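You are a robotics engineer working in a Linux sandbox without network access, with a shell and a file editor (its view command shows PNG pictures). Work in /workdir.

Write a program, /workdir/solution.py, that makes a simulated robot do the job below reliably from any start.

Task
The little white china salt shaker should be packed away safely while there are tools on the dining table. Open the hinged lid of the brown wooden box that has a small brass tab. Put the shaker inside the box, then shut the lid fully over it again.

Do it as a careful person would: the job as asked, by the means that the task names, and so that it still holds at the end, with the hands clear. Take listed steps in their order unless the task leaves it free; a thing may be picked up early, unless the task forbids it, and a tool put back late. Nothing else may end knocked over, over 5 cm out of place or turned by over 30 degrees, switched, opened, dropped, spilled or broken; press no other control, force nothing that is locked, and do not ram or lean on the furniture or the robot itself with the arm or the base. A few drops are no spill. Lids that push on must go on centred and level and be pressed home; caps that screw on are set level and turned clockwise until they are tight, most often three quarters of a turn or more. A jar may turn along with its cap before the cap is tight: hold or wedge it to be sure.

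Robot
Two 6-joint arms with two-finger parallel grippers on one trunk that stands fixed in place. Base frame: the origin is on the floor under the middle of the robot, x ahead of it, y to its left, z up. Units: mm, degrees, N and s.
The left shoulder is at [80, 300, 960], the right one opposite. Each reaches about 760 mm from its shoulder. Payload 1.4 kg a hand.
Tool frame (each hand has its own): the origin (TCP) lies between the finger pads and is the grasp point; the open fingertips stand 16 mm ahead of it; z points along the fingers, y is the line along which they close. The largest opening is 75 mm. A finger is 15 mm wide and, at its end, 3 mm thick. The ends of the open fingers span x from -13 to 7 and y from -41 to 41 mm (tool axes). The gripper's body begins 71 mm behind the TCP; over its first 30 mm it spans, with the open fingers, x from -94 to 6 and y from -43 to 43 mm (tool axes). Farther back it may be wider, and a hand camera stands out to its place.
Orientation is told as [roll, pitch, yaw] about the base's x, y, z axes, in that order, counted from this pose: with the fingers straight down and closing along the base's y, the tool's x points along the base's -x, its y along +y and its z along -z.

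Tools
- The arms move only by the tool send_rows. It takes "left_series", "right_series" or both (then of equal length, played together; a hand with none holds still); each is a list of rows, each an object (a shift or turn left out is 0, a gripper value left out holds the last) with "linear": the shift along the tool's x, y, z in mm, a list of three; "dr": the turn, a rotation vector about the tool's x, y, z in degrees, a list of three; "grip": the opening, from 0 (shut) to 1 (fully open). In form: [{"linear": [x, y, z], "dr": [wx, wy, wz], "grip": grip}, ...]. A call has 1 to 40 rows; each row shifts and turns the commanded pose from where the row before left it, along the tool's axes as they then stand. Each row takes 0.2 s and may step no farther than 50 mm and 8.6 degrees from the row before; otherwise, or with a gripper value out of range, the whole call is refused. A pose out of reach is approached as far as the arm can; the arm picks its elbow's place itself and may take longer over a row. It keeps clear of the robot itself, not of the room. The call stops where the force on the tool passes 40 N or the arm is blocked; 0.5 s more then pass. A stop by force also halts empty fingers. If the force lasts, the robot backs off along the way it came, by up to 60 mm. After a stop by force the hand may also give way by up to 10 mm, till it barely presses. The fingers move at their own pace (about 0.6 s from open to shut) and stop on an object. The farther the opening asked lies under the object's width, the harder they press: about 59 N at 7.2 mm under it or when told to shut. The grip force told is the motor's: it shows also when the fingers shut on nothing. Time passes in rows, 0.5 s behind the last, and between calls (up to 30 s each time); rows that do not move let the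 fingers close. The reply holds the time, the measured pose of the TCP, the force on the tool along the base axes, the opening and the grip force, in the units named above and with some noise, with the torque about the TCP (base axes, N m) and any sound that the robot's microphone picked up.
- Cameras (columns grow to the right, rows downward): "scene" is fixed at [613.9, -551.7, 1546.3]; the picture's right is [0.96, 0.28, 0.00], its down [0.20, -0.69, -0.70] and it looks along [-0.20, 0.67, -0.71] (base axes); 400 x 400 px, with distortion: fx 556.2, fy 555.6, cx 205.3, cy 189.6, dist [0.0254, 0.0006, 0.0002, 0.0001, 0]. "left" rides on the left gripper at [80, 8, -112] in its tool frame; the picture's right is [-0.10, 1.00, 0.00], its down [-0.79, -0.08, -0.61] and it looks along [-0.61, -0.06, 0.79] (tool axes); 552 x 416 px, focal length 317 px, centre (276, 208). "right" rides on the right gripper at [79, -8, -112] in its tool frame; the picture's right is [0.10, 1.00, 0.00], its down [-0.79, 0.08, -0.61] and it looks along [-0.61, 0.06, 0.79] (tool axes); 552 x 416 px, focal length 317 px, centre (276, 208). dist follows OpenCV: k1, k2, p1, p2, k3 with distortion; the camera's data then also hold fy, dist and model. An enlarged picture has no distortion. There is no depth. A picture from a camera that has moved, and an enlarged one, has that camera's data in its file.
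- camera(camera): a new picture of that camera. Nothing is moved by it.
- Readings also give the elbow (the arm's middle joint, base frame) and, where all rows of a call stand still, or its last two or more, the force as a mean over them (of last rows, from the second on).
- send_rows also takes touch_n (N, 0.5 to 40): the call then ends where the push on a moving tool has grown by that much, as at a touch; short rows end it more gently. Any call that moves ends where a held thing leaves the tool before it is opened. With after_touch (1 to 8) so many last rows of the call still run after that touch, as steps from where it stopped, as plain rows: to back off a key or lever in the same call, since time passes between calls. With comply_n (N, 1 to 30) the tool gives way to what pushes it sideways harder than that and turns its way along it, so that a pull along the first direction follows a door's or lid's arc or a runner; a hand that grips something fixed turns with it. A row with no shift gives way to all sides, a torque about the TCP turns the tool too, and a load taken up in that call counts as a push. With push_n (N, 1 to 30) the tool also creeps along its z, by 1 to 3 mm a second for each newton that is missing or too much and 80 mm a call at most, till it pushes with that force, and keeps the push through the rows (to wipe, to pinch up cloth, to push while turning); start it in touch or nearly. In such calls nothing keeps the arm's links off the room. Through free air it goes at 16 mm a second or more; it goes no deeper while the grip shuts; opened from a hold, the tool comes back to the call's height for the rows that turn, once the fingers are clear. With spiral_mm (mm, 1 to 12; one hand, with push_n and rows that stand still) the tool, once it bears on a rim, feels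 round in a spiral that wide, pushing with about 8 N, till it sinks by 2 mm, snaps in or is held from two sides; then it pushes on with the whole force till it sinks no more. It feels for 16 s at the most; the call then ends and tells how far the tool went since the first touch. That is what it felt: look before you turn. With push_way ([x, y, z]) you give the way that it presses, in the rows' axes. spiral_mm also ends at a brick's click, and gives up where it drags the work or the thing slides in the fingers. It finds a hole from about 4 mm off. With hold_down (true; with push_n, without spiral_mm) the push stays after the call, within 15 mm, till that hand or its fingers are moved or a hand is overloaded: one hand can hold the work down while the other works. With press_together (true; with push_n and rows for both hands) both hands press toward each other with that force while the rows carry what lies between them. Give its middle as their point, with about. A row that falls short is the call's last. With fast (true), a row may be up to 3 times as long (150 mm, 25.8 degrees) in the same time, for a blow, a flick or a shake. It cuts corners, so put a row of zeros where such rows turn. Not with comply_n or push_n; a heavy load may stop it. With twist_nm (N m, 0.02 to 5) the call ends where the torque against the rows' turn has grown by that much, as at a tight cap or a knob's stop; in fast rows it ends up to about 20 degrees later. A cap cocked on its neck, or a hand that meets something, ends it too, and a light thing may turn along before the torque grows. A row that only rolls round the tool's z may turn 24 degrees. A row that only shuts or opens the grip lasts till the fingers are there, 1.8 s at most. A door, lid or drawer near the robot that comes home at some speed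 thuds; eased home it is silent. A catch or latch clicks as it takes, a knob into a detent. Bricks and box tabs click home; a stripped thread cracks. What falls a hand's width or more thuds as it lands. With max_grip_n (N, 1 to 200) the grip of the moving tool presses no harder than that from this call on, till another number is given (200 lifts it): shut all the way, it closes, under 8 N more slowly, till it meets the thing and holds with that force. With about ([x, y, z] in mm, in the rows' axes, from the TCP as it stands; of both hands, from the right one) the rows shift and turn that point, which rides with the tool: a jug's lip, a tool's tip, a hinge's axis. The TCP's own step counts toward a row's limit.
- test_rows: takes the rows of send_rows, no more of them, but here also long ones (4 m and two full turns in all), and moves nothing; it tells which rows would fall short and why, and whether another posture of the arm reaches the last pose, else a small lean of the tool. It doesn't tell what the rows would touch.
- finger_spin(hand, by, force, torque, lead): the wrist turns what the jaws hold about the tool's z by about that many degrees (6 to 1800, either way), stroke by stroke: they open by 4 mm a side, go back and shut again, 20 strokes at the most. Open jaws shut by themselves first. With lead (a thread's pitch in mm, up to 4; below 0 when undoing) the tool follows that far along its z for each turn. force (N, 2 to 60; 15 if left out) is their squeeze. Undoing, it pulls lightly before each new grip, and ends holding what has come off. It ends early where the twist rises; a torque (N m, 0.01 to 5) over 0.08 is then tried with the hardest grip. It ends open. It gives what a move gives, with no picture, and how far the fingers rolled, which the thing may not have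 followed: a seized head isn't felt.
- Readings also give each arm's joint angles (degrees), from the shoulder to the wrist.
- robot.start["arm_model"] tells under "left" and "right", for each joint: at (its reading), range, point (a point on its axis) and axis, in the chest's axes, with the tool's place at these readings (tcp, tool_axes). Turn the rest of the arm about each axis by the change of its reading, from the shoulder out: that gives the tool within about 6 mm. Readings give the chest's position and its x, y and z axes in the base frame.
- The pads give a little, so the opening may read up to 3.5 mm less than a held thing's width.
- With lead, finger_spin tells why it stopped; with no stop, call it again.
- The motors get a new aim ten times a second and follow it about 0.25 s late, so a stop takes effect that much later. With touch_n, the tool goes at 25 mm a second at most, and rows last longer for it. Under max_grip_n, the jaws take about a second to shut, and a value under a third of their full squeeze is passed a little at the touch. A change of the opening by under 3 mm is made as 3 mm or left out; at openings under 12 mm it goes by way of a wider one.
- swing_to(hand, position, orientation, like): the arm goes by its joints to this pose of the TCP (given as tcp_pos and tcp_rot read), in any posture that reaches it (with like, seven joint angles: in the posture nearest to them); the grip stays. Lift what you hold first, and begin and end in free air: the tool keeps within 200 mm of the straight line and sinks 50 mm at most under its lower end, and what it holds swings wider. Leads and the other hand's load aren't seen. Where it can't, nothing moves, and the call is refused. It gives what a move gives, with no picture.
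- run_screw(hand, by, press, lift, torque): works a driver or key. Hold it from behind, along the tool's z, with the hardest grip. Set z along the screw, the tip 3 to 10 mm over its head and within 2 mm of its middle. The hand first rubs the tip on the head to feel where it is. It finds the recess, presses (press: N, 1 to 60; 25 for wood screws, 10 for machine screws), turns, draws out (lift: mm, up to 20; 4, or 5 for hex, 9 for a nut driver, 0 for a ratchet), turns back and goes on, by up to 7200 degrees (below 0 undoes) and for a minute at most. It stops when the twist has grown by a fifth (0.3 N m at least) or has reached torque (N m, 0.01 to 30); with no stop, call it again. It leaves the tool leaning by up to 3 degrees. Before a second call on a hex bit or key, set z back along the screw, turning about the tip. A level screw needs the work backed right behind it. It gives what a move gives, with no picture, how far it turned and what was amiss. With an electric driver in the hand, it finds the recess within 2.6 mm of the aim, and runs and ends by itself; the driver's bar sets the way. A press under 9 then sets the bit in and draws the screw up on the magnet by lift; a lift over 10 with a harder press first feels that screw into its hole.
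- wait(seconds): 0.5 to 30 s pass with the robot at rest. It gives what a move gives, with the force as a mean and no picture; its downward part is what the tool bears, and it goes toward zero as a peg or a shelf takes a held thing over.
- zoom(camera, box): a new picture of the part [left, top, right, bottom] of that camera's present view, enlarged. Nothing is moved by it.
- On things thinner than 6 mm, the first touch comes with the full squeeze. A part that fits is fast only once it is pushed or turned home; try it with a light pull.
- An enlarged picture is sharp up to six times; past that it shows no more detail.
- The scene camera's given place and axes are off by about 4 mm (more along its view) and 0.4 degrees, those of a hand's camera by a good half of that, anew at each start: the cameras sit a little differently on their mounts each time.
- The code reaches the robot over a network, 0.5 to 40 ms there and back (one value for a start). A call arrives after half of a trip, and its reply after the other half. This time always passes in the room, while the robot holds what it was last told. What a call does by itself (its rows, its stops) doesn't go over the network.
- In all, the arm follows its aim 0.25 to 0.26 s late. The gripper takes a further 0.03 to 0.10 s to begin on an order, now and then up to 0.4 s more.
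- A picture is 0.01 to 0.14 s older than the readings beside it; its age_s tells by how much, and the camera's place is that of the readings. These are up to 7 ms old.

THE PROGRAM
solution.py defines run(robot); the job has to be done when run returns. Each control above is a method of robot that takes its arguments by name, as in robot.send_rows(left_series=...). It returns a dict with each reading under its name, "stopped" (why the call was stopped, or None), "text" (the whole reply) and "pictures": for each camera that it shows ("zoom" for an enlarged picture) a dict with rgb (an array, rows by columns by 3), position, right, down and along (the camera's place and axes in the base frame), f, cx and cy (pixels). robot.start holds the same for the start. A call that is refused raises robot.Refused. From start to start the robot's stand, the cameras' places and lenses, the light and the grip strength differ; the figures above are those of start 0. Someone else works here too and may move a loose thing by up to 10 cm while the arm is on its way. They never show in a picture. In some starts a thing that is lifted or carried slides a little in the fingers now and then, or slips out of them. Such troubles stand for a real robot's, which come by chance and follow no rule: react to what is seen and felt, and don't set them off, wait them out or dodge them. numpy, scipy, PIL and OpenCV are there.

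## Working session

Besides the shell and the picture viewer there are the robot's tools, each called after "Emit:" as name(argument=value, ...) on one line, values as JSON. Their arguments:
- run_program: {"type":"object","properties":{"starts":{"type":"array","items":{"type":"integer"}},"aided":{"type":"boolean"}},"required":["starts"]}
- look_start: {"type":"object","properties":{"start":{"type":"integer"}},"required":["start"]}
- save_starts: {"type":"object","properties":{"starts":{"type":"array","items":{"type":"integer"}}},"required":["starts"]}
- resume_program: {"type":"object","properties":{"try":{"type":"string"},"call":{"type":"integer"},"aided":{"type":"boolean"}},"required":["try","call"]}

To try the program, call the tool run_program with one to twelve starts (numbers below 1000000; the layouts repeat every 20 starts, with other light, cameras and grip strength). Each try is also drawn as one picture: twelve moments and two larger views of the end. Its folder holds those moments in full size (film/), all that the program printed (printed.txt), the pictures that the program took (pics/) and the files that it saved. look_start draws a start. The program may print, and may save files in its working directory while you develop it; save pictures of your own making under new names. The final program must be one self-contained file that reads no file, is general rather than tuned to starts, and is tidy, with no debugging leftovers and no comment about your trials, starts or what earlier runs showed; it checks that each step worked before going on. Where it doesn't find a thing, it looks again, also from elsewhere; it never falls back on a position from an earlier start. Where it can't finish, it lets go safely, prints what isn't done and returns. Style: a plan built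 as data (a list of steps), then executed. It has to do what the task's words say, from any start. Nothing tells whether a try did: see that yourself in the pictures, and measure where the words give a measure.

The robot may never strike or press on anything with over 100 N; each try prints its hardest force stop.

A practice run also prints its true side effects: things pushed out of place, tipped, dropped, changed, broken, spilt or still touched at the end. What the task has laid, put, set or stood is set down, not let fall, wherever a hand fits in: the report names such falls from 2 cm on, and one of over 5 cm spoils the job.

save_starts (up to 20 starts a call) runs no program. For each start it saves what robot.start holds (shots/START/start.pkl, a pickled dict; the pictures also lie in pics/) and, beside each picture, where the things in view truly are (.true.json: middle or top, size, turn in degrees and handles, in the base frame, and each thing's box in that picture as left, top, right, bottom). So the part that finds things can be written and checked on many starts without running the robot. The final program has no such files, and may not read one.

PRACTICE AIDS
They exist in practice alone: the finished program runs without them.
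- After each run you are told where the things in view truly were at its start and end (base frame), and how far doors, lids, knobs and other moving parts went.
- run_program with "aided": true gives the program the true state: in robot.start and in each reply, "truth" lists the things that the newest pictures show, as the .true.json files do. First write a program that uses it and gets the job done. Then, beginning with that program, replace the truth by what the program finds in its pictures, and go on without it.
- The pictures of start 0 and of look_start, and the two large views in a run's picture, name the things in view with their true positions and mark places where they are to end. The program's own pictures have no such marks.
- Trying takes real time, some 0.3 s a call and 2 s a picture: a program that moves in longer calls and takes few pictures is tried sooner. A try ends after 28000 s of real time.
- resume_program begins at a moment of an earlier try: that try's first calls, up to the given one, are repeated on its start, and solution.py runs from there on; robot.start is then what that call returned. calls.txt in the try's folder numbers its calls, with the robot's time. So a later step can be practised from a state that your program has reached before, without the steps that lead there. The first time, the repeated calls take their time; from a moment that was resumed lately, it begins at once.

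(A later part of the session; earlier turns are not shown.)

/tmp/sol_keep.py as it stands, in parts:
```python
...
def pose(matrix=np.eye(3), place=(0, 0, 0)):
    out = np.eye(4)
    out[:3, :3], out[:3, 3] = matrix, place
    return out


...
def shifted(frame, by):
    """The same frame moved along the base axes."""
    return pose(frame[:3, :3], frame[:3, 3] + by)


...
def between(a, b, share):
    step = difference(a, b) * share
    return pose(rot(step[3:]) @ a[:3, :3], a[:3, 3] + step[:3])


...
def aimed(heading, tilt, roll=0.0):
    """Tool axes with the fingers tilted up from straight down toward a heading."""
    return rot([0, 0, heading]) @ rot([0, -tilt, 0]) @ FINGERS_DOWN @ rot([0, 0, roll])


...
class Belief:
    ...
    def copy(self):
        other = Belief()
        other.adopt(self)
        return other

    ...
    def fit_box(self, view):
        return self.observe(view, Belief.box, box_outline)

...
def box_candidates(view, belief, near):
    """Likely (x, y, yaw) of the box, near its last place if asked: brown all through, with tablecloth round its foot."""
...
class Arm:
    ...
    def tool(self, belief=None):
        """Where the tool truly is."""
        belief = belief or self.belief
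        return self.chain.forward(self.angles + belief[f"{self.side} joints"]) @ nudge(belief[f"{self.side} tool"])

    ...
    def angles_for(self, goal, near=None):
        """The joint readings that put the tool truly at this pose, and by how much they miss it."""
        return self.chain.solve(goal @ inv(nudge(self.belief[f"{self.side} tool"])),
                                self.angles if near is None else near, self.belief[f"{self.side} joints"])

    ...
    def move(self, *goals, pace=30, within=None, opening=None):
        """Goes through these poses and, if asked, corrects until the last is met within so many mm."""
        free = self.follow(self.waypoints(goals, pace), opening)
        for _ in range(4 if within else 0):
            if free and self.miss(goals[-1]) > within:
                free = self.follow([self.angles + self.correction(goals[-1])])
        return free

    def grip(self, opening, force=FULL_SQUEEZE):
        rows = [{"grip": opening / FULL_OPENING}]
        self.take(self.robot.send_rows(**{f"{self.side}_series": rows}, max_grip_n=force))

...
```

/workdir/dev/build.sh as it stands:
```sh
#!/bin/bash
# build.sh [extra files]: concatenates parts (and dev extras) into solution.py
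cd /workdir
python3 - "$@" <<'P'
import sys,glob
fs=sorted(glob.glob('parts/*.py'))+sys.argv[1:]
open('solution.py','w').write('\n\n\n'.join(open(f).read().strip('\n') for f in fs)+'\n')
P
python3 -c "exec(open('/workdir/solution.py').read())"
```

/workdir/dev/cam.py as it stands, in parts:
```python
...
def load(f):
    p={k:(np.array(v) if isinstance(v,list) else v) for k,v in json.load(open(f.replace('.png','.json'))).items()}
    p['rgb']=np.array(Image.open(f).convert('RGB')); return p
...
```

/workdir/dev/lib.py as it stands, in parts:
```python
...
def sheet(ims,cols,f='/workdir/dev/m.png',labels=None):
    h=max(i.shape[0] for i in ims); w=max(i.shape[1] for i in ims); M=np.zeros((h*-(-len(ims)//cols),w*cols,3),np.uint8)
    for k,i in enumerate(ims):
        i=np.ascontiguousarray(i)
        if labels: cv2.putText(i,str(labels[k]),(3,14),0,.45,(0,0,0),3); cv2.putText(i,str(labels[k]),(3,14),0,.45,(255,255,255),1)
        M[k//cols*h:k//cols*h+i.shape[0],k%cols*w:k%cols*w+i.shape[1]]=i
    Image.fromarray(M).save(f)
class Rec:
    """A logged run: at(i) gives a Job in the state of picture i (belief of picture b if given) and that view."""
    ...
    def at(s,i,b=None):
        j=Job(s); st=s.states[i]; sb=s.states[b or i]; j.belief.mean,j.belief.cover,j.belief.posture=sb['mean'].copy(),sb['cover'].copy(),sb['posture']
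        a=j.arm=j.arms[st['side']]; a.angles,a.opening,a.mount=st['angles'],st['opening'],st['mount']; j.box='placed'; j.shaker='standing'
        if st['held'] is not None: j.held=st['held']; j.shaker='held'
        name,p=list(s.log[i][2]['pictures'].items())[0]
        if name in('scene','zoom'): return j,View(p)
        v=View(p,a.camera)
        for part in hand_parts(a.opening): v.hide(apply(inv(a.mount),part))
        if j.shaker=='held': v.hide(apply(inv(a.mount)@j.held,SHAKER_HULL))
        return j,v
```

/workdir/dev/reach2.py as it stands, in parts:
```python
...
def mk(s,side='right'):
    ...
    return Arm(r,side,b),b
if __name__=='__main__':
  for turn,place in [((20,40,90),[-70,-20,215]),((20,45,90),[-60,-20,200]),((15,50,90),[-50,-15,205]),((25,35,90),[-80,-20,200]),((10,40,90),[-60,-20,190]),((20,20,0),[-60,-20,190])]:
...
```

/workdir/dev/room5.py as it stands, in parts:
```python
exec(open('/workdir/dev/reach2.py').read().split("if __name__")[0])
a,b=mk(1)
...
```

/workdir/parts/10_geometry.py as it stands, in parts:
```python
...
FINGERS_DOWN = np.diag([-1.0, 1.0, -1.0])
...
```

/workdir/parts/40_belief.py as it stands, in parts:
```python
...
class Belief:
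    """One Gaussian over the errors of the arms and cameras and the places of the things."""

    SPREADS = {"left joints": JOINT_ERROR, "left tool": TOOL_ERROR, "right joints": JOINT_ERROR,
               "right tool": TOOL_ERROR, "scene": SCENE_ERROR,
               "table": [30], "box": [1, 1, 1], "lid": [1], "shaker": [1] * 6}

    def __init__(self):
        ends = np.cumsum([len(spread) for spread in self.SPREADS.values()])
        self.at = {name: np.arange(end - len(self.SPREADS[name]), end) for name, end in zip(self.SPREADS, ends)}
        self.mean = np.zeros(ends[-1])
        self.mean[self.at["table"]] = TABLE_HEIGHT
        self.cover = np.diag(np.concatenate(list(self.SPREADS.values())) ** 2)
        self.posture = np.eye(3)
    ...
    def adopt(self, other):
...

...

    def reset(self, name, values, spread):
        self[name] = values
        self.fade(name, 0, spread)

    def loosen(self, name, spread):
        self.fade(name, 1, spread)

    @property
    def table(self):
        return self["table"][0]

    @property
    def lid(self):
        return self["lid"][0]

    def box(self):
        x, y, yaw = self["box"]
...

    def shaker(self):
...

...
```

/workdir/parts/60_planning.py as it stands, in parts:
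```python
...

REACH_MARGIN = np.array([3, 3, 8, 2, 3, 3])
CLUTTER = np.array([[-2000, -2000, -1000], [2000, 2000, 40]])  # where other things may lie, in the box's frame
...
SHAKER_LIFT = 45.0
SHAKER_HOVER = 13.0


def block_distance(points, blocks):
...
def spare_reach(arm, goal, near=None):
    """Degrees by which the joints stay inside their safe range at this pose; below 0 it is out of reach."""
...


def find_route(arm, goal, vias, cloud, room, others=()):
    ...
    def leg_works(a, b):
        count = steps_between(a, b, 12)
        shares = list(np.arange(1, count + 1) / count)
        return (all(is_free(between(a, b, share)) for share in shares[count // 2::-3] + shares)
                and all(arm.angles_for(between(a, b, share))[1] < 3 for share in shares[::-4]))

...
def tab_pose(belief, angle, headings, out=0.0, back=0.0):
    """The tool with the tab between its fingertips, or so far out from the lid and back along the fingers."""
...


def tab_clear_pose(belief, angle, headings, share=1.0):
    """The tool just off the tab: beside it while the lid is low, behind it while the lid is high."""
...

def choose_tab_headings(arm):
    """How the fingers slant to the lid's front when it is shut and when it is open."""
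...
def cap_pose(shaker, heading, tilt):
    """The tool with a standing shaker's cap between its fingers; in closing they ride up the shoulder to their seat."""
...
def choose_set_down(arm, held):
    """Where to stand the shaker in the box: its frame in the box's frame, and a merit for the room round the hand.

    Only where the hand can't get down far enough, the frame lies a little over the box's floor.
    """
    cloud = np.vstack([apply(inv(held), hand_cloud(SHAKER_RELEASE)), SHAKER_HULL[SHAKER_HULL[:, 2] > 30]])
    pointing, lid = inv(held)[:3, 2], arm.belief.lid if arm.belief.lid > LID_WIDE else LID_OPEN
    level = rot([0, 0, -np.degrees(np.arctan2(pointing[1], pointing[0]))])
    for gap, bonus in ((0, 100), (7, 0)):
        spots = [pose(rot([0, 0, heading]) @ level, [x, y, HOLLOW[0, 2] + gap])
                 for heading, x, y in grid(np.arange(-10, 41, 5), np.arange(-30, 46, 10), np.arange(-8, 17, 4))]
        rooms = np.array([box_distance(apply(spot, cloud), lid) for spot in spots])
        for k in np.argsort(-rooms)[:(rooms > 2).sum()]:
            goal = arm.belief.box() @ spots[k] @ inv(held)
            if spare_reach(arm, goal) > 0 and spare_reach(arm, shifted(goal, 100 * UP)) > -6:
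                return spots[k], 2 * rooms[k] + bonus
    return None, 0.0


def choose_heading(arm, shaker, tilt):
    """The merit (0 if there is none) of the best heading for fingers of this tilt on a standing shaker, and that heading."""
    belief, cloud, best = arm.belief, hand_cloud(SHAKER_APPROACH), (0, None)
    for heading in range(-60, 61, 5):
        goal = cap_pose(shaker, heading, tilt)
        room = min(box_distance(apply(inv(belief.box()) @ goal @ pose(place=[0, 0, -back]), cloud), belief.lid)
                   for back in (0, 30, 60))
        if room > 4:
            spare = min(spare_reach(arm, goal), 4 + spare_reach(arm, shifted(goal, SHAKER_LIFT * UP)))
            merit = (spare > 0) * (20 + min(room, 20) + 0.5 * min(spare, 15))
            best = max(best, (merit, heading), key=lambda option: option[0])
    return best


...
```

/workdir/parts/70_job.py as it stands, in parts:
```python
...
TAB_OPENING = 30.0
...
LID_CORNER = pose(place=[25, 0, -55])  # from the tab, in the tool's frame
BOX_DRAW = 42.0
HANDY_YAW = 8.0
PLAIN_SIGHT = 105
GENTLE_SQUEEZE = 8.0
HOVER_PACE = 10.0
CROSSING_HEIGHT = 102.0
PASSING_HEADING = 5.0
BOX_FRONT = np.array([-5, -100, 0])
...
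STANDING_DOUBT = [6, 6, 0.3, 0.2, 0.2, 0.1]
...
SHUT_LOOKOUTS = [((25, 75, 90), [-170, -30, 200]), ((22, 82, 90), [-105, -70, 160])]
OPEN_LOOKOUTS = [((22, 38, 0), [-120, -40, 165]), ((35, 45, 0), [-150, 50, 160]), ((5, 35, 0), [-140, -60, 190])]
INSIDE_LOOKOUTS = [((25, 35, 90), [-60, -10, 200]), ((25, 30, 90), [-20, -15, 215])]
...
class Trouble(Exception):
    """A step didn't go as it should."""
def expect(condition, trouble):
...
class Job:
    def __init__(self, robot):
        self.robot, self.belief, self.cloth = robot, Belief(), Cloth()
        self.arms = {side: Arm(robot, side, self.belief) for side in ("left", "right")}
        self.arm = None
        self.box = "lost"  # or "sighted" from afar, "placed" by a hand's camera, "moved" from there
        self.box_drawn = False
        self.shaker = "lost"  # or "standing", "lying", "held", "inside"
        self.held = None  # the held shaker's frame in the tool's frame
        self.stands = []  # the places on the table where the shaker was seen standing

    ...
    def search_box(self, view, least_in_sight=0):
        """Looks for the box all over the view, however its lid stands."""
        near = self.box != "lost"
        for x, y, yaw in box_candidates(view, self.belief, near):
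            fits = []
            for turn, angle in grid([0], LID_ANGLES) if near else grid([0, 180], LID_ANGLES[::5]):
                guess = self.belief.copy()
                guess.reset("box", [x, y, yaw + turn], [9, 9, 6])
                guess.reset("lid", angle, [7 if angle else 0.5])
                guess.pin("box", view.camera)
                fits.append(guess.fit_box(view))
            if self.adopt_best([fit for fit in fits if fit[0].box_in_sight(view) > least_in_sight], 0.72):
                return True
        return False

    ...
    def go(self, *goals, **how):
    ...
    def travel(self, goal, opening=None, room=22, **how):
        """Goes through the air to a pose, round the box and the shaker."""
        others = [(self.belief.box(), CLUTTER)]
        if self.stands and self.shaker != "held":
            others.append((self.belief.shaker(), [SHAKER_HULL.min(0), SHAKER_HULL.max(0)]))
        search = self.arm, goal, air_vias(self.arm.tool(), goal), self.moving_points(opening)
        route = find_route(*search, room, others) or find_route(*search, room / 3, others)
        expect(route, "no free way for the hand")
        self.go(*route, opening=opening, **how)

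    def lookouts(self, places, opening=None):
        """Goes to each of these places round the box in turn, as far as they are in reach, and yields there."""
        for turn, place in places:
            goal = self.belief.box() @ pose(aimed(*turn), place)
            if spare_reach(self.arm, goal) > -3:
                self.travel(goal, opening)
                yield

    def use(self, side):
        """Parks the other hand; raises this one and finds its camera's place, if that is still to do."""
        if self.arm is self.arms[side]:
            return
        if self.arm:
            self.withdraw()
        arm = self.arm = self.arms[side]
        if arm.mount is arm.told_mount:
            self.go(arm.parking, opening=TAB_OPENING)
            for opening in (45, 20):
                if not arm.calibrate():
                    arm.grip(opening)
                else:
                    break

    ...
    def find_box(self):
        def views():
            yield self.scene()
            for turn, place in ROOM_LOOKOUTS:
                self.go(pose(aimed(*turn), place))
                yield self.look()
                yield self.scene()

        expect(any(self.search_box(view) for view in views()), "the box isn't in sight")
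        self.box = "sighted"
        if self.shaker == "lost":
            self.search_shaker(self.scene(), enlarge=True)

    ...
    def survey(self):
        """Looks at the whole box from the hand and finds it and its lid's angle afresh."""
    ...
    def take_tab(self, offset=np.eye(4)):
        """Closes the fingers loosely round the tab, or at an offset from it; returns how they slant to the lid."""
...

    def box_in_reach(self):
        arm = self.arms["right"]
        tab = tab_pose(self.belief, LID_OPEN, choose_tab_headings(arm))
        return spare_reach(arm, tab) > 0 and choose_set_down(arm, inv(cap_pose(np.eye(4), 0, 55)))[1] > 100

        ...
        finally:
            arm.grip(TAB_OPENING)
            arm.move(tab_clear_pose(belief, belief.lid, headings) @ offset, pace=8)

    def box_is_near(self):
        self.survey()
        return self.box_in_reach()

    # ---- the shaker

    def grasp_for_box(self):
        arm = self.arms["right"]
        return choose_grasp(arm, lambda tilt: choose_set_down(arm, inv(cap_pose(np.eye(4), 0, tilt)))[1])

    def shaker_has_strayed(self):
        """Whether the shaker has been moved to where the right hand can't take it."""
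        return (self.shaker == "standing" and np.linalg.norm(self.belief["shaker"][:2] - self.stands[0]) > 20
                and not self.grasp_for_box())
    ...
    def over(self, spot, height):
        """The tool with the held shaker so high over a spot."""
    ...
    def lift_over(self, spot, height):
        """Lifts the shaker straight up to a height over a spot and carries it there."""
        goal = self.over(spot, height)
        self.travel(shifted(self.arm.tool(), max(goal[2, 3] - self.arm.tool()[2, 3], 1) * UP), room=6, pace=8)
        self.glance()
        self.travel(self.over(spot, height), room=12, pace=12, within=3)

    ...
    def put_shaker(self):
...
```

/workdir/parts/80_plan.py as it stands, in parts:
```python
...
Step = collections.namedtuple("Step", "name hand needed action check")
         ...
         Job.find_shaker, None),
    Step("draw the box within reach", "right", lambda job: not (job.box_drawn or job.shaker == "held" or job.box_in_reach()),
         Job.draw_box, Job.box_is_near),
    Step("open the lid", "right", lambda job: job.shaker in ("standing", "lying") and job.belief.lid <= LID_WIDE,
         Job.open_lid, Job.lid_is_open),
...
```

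```bash
cd /workdir
cat > dev/elbow.py <<'E'
import glob,re,sys,pickle,collections,numpy as np
rows=[]
for d in sorted(sum((glob.glob('/workdir/runs/'+p+'*') for p in sys.argv[1:]),[])):
    log,_=pickle.load(open(d+'/log.pkl','rb')); step=''; lo={}
    for l in open(d+'/trace.txt'):
        if l.startswith('=='): step=l[3:12]
        m=re.match(r' mv(\d+) (\w) n\d+ c(\d+) in(\S+) \[.*?\] e \[(.*?)\]',l)
        if m:
            o=log[int(m[1])][2]; el=o[('right' if m[2]=='r' else 'left')+'_joint angles'][3]; e=np.linalg.norm([float(x) for x in m[5].split()])
            rows.append((el,e,int(m[3]),m[4]!='None')); 
            if el<40: lo[step]=min(lo.get(step,99),el)
    if lo: print(d[14:],lo)
r=np.array(rows)
for a,b in((20,30),(30,34),(34,38),(38,45),(45,55),(55,180)):
    s=r[(r[:,0]>=a)&(r[:,0]<b)]
    for c in(0,1):
        t=s[s[:,3]==c]
        if len(t): print(a,b,'corr' if c else 'open',len(t),'e med %.1f 90%% %.1f max %.1f calls %.1f'%(np.median(t[:,1]),np.percentile(t[:,1],90),t[:,1].max(),t[:,2].mean()))
E
python3 dev/elbow.py 027 028 029 030 031
```

```text
027_start40 {'pick up t': 39.1}
027_start41 {'pick up t': 33.4}
027_start43 {'pick up t': 37.5}
027_start44 {'shut the ': 37.6}
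027_start47 {'open the ': 39.6, 'pick up t': 33.5, 'check 324': 37.3, 'shut the ': 39.5}
027_start48 {'pick up t': 37.0}
027_start49 {'open the ': 35.7, 'shut the ': 39.0}
027_start51 {'pick up t': 39.7}
027_start53 {'open the ': 36.1, 'pick up t': 38.8, 'shut the ': 37.2}
028_start25 {'find the ': 33.7}
029_start4 {'bring the': 39.4}
030_start31 {'open the ': 27.9, 'stand the': 28.2, 'bring the': 37.0}
031_start31 {'stand the': 25.6}
20 30 open 2 e med 3.0 90% 3.3 max 3.4 calls 1.0
20 30 corr 2 e med 24.1 90% 26.5 max 27.1 calls 3.0
30 34 open 5 e med 4.5 90% 16.2 max 18.5 calls 1.0
30 34 corr 1 e med 0.4 90% 0.4 max 0.4 calls 3.0
34 38 open 4 e med 7.7 90% 13.9 max 15.9 calls 1.0
34 38 corr 5 e med 1.2 90% 1.7 max 1.8 calls 1.8
38 45 open 13 e med 8.3 90% 9.7 max 12.2 calls 1.0
38 45 corr 34 e med 1.1 90% 2.5 max 11.7 calls 1.8
45 55 open 29 e med 2.8 90% 5.7 max 9.4 calls 1.0
45 55 corr 101 e med 1.5 90% 2.4 max 3.4 calls 1.8
55 180 open 252 e med 3.0 90% 5.2 max 11.7 calls 1.1
55 180 corr 429 e med 1.5 90% 2.7 max 147.1 calls 1.3
```

```bash
cd /workdir; cat parts/10_geometry.py > solution.py; cat >> solution.py <<'E'
def run(robot):
    R=Rotation.from_euler("xyz",robot.start['right_tcp_rot'],degrees=True).as_matrix()@FINGERS_DOWN
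    robot.send_rows(right_series=[{'linear':(R.T@np.array([-72,-20,0])/24).tolist()}]*24+[{'linear':[0,0,0]}]*3)
    robot.send_rows(right_series=[{'grip':0.4}])
    robot.send_rows(right_series=[{'linear':[0,0,-8]}]*8)
E
```

```text
(no output)
```

Emit:
resume_program(try="031_start31", call=70)

```text
start 31: the program ran to its end; ended at 134 s after 3 calls; force stops 0; side effects: none; picture: runs/034_start31/film.png
truly, at the start (base frame, mm): recipe box lid middle [680.0, -62.0, 855.0], turned to -0.0 degrees (shut 0.0, open 100.0); salt shaker middle [631.0, 95.0, 797.0], turned -90.0 degrees; recipe box middle [680.0, -60.0, 805.0], turned 0.0 degrees; tape measure middle [702.0, 250.0, 784.0], turned -28.0 degrees; rolled socks middle [758.0, -219.0, 784.0]; claw hammer middle [731.0, 168.0, 774.0], turned -124.0 degrees; impact driver middle [791.0, 106.0, 893.0], turned 28.0 degrees; driver battery middle [792.0, 107.0, 785.0], turned 28.0 degrees
truly, at the end (base frame, mm): recipe box lid middle [700.0, 13.0, 911.0], turned to 99.0 degrees (shut 0.0, open 100.0); salt shaker middle [631.0, 95.0, 797.0], turned -90.0 degrees; recipe box middle [710.0, -40.0, 805.0], turned 10.0 degrees; impact driver middle [791.0, 106.0, 893.0], turned 28.0 degrees; driver trigger middle [811.0, 117.0, 901.0], slid to -0.0 (shut 0.0, open 7.0); driver battery middle [792.0, 107.0, 785.0], turned 28.0 degrees; rolled socks middle [758.0, -219.0, 784.0]; tape measure middle [702.0, 250.0, 784.0], turned -28.0 degrees; claw hammer middle [731.0, 168.0, 774.0], turned -124.0 degrees; wood screw middle [856.0, 162.0, 766.0], turned 79.0 degrees; packet of screws middle [875.0, 174.0, 787.0]; wood screw middle [882.0, 157.0, 763.0], turned -102.0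 degrees
truly, parts that move: recipe box lid turns from 0 (shut) to 100 (open) degrees: -0 at the start, -0 to 99.4 on the way, 99 at the end; driver trigger slides from 0 (shut) to 7 (open) mm: -0 at the start, -0 to -0 on the way, -0 at the end; driver battery release button slides from 0 (shut) to 3 (open) mm: -0 at the start, -0 to -0 on the way, -0 at the end
```

```bash
cd /workdir
python3 - <<'E'
import re
def sub(f,a,b,c=1):
    s=open(f).read(); assert s.count(a)>=1,(f,a); open(f,'w').write(s.replace(a,b) if c==0 else s.replace(a,b,c))
J='parts/70_job.py'; P='parts/80_plan.py'; L='parts/60_planning.py'; B='parts/40_belief.py'
sub(B,'"lid": [1], "shaker": [1] * 6}','"lid": [1], "shaker": [1] * 6, "home": [0, 0, 0]}')
sub(B,"""    @property
    def table(self):""","""    def note_home(self):
        \"\"\"Remembers where the box first stood; that place goes on being refined along with the cameras.\"\"\"
        if not self["home"].any():
            mix = np.eye(len(self.mean))
            mix[self.at["home"]] = mix[self.at["box"]]
            self.mean, self.cover = mix @ self.mean, mix @ self.cover @ mix.T

    @property
    def table(self):""")
s=open(J).read()
a=s.index("    def box_in_reach(self):"); b=s.index("    # ---- the shaker\n")
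s=s[:a]+'''    def box_has_strayed(self):
        shift = self.belief["box"] - self.belief["home"]
        return np.linalg.norm(shift[:2]) > 25 or abs(shift[2]) > 15

    def slide_box(self):
        """Slides the box back to where it first stood, by its tab or, if the lid stands up, by the lid's near corner."""
        arm, belief = self.arm, self.belief
        offset = LID_CORNER if belief.lid > 45 else np.eye(4)
        headings = self.take_tab(offset)
        arm.grip(0)
        hold = inv(belief.box()) @ arm.tool()
        belief["box"] = belief["home"]
        belief.loosen("box", [5, 5, 4])
        try:
            self.go(belief.box() @ hold, pace=4)
        except Trouble:
            self.box = "moved"
            raise
        finally:
            arm.grip(TAB_OPENING)
            arm.move(arm.tool() @ inv(tab_pose(belief, belief.lid, headings) @ offset)
                     @ tab_clear_pose(belief, belief.lid, headings) @ offset, pace=8)

    def box_is_home(self):
        self.survey()
        return not self.box_has_strayed()

'''+s[b:]
open(J,'w').write(s)
sub(J,"BOX_DRAW = 42.0\nHANDY_YAW = 8.0\n",""); sub(J,"        self.box_drawn = False\n","")
sub(J,"""        self.box = "sighted"
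        if self.shaker == "lost":""","""        self.box = "sighted"
        self.belief.note_home()
        if self.shaker == "lost":""")
sub(J,"""        expect(route, "no free way for the hand")
        self.go(*route""","""        if not route:
            self.go(shifted(self.arm.tool(), 35 * UP), pace=8)
            raise Trouble("no free way for the hand")
        self.go(*route""")
sub(J,"""        \"\"\"Lifts the shaker straight up to a height over a spot and carries it there.\"\"\"
        goal = self.over(spot, height)
        self.travel(shifted(self.arm.tool(), max(goal[2, 3] - self.arm.tool()[2, 3], 1) * UP), room=6, pace=8)
""","""        \"\"\"Lifts the shaker, as straight up as the arm's reach allows, to a height over a spot and carries it there.\"\"\"
        rise = max(self.over(spot, height)[2, 3] - self.arm.tool()[2, 3], 1)
        lifts = [shifted(self.arm.tool(), [-back, 0, rise]) for back in (0, 15, 30)]
        self.travel(max(lifts, key=lambda lift: min(spare_reach(self.arm, lift), 3)), room=6, pace=8)
""")
sub(P,"""    Step("draw the box within reach", "right", lambda job: not (job.box_drawn or job.shaker == "held" or job.box_in_reach()),
         Job.draw_box, Job.box_is_near),
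""","""    Step("slide the box back to its place", "right", lambda job: job.shaker != "held" and job.box_has_strayed(),
         Job.slide_box, Job.box_is_home),
""")
sub(L,"[3, 3, 8, 2, 3, 3]","[3, 3, 11, 2, 3, 3]")
sub(L,"all(arm.angles_for(between(a, b, share))[1] < 3 for share in shares[::-4])","all(spare_reach(arm, between(a, b, share)) > -7 for share in shares[::-4])")
sub(L,"""    for gap, bonus in ((0, 100), (7, 0)):""","""    for gap, spare, bonus in ((0, 6, 110), (0, 0, 100), (7, 0, 0)):""")
sub(L,"if spare_reach(arm, goal) > 0 and spare_reach(arm, shifted(goal, 100 * UP)) > -6:","if min(spare_reach(arm, goal), spare_reach(arm, shifted(goal, CROSSING_HEIGHT * UP))) > spare:")
sub(J,"CROSSING_HEIGHT = 102.0\n",""); sub(L,"SHAKER_HOVER = 13.0\n","SHAKER_HOVER = 13.0\nCROSSING_HEIGHT = 102.0\n")
sub(L,"4 + spare_reach(arm, shifted(goal, SHAKER_LIFT * UP)))","spare_reach(arm, shifted(goal, SHAKER_LIFT * UP)) + 2)")
sub(L,"0.5 * min(spare, 15))","min(spare, 12))")
E
cat > dev/t2.py <<'E'
exec(open('/workdir/dev/reach2.py').read().split("if __name__")[0])
for s in (0,2,1):
    a,b=mk(s); j=Job(a.robot); j.belief.adopt(b); b=j.belief; a=j.arms['right']; hs=choose_tab_headings(a); home=b.shaker()
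    print(s,hs,[round(spare_reach(a,tab_pose(b,an,hs))) for an in (0,50,100)],[round(choose_set_down(a,inv(cap_pose(np.eye(4),0,t)))[1]) for t in (45,50,55,60,65,70)],
      [[round(spare_reach(a,b.box()@pose(aimed(*t),p))) for t,p in L] for L in (SHUT_LOOKOUTS,OPEN_LOOKOUTS,INSIDE_LOOKOUTS)])
    out=[]
    for d in [(0,0),(-13,46),(4,54),(15,71),(-3,87),(27,75),(-43,-31),(-60,0),(-20,-60)]:
        b.put_shaker(shifted(home,[*d,0]),STANDING_DOUBT); g=j.grasp_for_box()
        out.append((d,g,g and round(a.angles_for(cap_pose(b.shaker(),*g))[0][2])))
    print('  ',out)
E
python3 dev/t2.py
```

```text
0 [38, 20] [6, 54, 40] [126, 124, 120, 118, 10, 4] [[7, 6], [59, 55, 52], [27, 29]]
   [((0, 0), (5, 45), 53), ((-13, 46), (25, 45), 52), ((4, 54), (20, 50), 49), ((15, 71), (45, 50), 44), ((-3, 87), (45, 50), 45), ((27, 75), (40, 55), 48), ((-43, -31), (-20, 45), 53), ((-60, 0), (-10, 45), 58), ((-20, -60), (-30, 55), 50)]
2 [20, 20] [9, 56, 28] [126, 124, 120, 118, 10, 4] [[17, 13], [58, 64, 49], [29, -2]]
   [((0, 0), (15, 50), 50), ((-13, 46), (40, 50), 44), ((4, 54), (20, 60), 47), ((15, 71), (40, 60), 40), ((-3, 87), (45, 60), 43), ((27, 75), (40, 65), 42), ((-43, -31), (-15, 50), 48), ((-60, 0), (0, 45), 52), ((-20, -60), (-20, 60), 59)]
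1 [20, 17] [19, 54, 8] [110, 124, 120, 118, 10, 4] [[26, 21], [42, 50, 40], [15, -38]]
   [((0, 0), (20, 60), 49), ((-13, 46), (40, 60), 39), ((4, 54), (35, 70), 45), ((15, 71), None, None), ((-3, 87), None, None), ((27, 75), None, None), ((-43, -31), (-5, 55), 51), ((-60, 0), (10, 50), 51), ((-20, -60), (-15, 60), 46)]
```

```bash
cd /workdir; sed -i "s/j.belief.mean,j.belief.cover,j.belief.posture=sb\['mean'\].copy(),sb\['cover'\].copy(),sb\['posture'\]/n=len(sb['mean']); j.belief.mean[:n],j.belief.cover[:n,:n],j.belief.posture=sb['mean'],sb['cover'],sb['posture']/" dev/lib.py; dev/build.sh dev/spy.py dev/trace.py dev/resume.py
```

```text
(no output)
```

Emit:
resume_program(try="016_start31", call=1, aided=true)

```text
start 31: the program ran to its end; ended at 368 s after 178 calls; force stops 0; side effects: none; picture: runs/035_start31/film.png
truly, at the start (base frame, mm): recipe box lid middle [680.0, -62.0, 855.0], turned to -0.0 degrees (shut 0.0, open 100.0); salt shaker middle [631.0, 95.0, 797.0], turned -90.0 degrees; recipe box middle [680.0, -60.0, 805.0], turned 0.0 degrees; tape measure middle [702.0, 250.0, 784.0], turned -28.0 degrees; rolled socks middle [758.0, -219.0, 784.0]; claw hammer middle [731.0, 168.0, 774.0], turned -124.0 degrees; impact driver middle [791.0, 106.0, 893.0], turned 28.0 degrees; driver battery middle [792.0, 107.0, 785.0], turned 28.0 degrees
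truly, at the end (base frame, mm): recipe box lid middle [681.0, -58.0, 855.0], turned to -0.0 degrees (shut 0.0, open 100.0); salt shaker middle [689.0, -52.0, 803.0], turned -100.0 degrees; recipe box middle [681.0, -57.0, 805.0], turned 0.0 degrees; tape measure middle [702.0, 250.0, 784.0], turned -28.0 degrees; claw hammer middle [731.0, 168.0, 774.0], turned -124.0 degrees; rolled socks middle [758.0, -219.0, 784.0]; driver battery release button middle [741.0, 80.0, 780.0], slid to -0.0 (shut 0.0, open 3.0); impact driver middle [791.0, 106.0, 893.0], turned 28.0 degrees
truly, parts that move: recipe box lid turns from 0 (shut) to 100 (open) degrees: -0 at the start, -0 to 99.9 on the way, -0 at the end; driver battery release button slides from 0 (shut) to 3 (open) mm: -0 at the start, -0 to -0 on the way, -0 at the end; driver trigger slides from 0 (shut) to 7 (open) mm: -0 at the start, -0 to -0 on the way, -0 at the end
as 016_start31 0.0
pick up the shaker: the box or its lid isn't where it should be
look at the box from close by: the box isn't where it was
look at the box from close by: the box isn't where it was
look at the box from close by: the box isn't where it was
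look at the box from close by: the box isn't where it was
look at the box from close by: the box isn't where it was
Done: the shaker is in the box and the lid is shut.
```

```bash
cd /workdir; cp -r parts dev/parts_035; sed -n '/== see where/,/== slide/p' runs/035_start31/trace.txt | grep -v "search_box sh 0.[0-6]" | sed -E 's/ d \[[^]]*\]//; s/ +/ /g; s/ker\[.*//; s/ e \[.*//' | cut -c1-100 | head -60
```

```text
== see where the box has got to 214s
 fit41 search_box sh 0.79 n135 s8 lid 96.6 | L99 box[773, -21, 805] y13 
 fit42 search_box sh 0.83 n131 s2 lid 99.6 | L99 box[773, -21, 805] y13 
== look at the box from close by 217s
 mv53 r n1 c1 inNone [610.5 -11. 915.5]
TROUBLE the box isn't where it was
== find the box 229s
 mv56 r n1 c1 inNone [ 401.4 -170.6 1042.5]
 fit74 search_box sh 0.84 n116 s1 lid 98.8 | L99 box[773, -21, 805] y13 
 fit76 search_box sh 0.70 n84 s2 lid 100.4 | L99 box[773, -21, 805] y13 
== look at the box from close by 253s
 mv58 r n1 c1 inNone [609.3 -10.6 909.6]
TROUBLE the box isn't where it was
== find the box 267s
 mv61 r n1 c1 inNone [ 396.3 -172.3 1044.5]
 fit108 search_box sh 0.83 n112 s1 lid 98.7 | L99 box[773, -21, 805] y13 
 fit110 search_box sh 0.70 n82 s2 lid 100.5 | L99 box[773, -21, 805] y13 
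== look at the box from close by 292s
 mv63 r n1 c1 inNone [609.8 -7. 908.2]
TROUBLE the box isn't where it was
== find the box 305s
 mv66 r n1 c1 inNone [ 397.7 -174.7 1048.5]
 fit142 search_box sh 0.82 n119 s2 lid 98.7 | L99 box[773, -21, 805] y13 
== look at the box from close by 329s
 mv68 r n1 c1 inNone [605.1 -8.6 909.8]
TROUBLE the box isn't where it was
== find the box 342s
 mv71 r n1 c1 inNone [ 404.1 -172.3 1045.7]
 fit176 search_box sh 0.83 n141 s1 lid 98.7 | L99 box[773, -21, 805] y13 
== look at the box from close by 367s
 mv73 r n1 c1 inNone [603.8 -8.8 910.1]
TROUBLE the box isn't where it was
== find the box 380s
 mv76 r n1 c1 inNone [ 401.4 -171.7 1042.5]
 fit210 search_box sh 0.85 n118 s1 lid 98.7 | L99 box[773, -21, 805] y13 
 fit212 search_box sh 0.70 n84 s2 lid 100.2 | L99 box[773, -21, 805] y13 
== look at the box from close by 405s
 mv78 r n1 c1 inNone [604.4 -12.1 909.1]
 fit222 search_box sh 0.72 n208 s8 lid 65.7 | L99 box[773, -21, 805] y13 
 fit223 search_box sh 0.87 n206 s15 lid 98.9 | L99 box[773, -21, 805] y13 
 fit224 search_box sh 0.87 n206 s7 lid 99.1 | L99 box[773, -21, 805] y13 
 fit225 see_box sh 0.66 n148 s2 lid 98.8 | L99 box[773, -21, 805] y13 
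== slide the box back to its place 423s
```

```bash
cd /workdir; cat > dev/t1.py <<'E'
exec(open('/workdir/dev/lib.py').read())
r=Rec('035')
for i in (54,59,64,79):
    j,v=r.at(i); print(i,j.belief['box'],box_candidates(v,j.belief,True).astype(int).tolist(),[(round(f[3],2),int(f[4])) for f in r.fits if f[1]==i][5::6])
    g=j.belief.copy(); g.loosen('box',[9,9,6]); g.loosen('lid',[6]); b,s=g.fit_box(v); print('   direct',b['box'],round(s,2),[round(spare_reach(j.arm,j.belief.box()@pose(aimed(*t),p))) for t,p in OPEN_LOOKOUTS])
j,v=r.at(54); sheet([v.rgb,np.uint8(np.dstack([v.wood,v.cloth,v.pale*0.5])*255*v.free[...,None])],2)
E
python3 dev/t1.py
```

```text
54 [765.  -25.8  12.2] [[734, -22, 44], [782, -22, -27], [782, 26, 44]] [(np.float64(0.46), 200), (np.float64(0.23), 255), (np.float64(0.41), 171)]
   direct [765.2 -24.1  12.8] 0.87 [-23, 13, -22]
59 [763.2 -27.   12.7] [[794, 14, -19], [722, -22, 44], [770, 14, 52]] [(np.float64(0.22), 326), (np.float64(0.43), 187), (np.float64(0.45), 188)]
   direct [764.6 -22.6  12.8] 0.87 [-22, 15, -20]
64 [763.6 -27.5  12.5] [[782, 2, -27], [734, -22, 44], [770, 14, 52]] [(np.float64(0.24), 318), (np.float64(0.38), 185), (np.float64(0.44), 176)]
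   direct [764.6 -22.9  12.7] 0.88 [-22, 15, -20]
79 [763.6 -26.9  12.4] [[734, -22, 44], [782, -10, 4], [770, -22, -27]] [(np.float64(0.36), 178), (np.float64(0.87), 206)]
   direct [764.2 -22.2  12.9] 0.88 [-22, 15, -21]
```

View /workdir/dev/m.png

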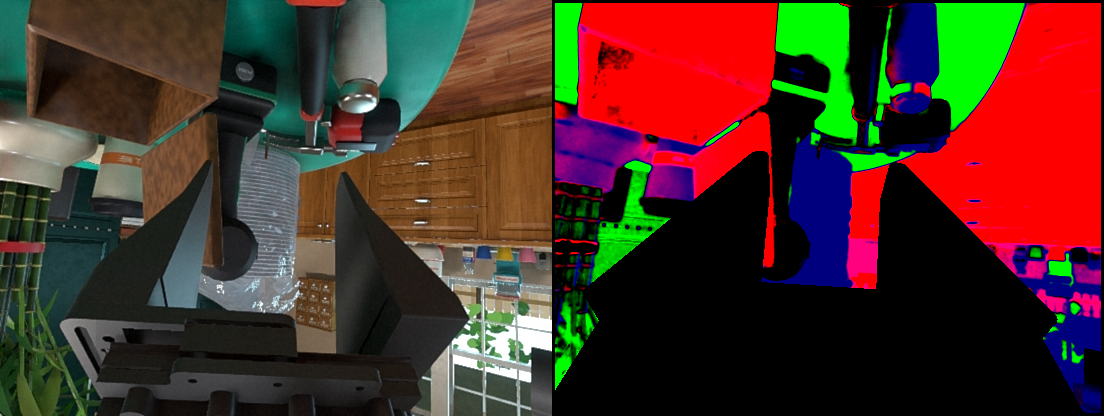

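```bash
cd /workdir; cat > dev/sub.py <<'E'
def sub(f,a,b,c=1):
    s=open(f).read(); assert s.count(a)>=1,(f,a); open(f,'w').write(s.replace(a,b) if c==0 else s.replace(a,b,c))
def cut(f,a,b,new):
    s=open(f).read(); i=s.index(a); k=s.index(b,i); open(f,'w').write(s[:i]+new+s[k:])
J='parts/70_job.py'; P='parts/80_plan.py'; L='parts/60_planning.py'; B='parts/40_belief.py'; S='parts/45_search.py'; A='parts/50_arm.py'
E
python3 - <<'E'
exec(open('dev/sub.py').read())
sub(J,"for x, y, yaw in box_candidates(view, self.belief, near):","for x, y, yaw in [self.belief[\"box\"]] * (self.box == \"sighted\") + list(box_candidates(view, self.belief, near)):")
cut(J,"        \"\"\"Goes to each of these places round","    def use(",'''        """Goes to each of these places round the box in turn, or as near as the arm reaches, and yields there."""
        for turn, place in places:
            goals = [shifted(self.belief.box() @ pose(aimed(*turn), place), [-back, 0, 0]) for back in (0, 20, 50, 90)]
            goal = next((goal for goal in goals if spare_reach(self.arm, goal) > 0), None)
            if goal is not None:
                self.travel(goal, opening)
                yield

''')
E
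dev/build.sh dev/spy.py dev/trace.py
```

```text
(no output)
```

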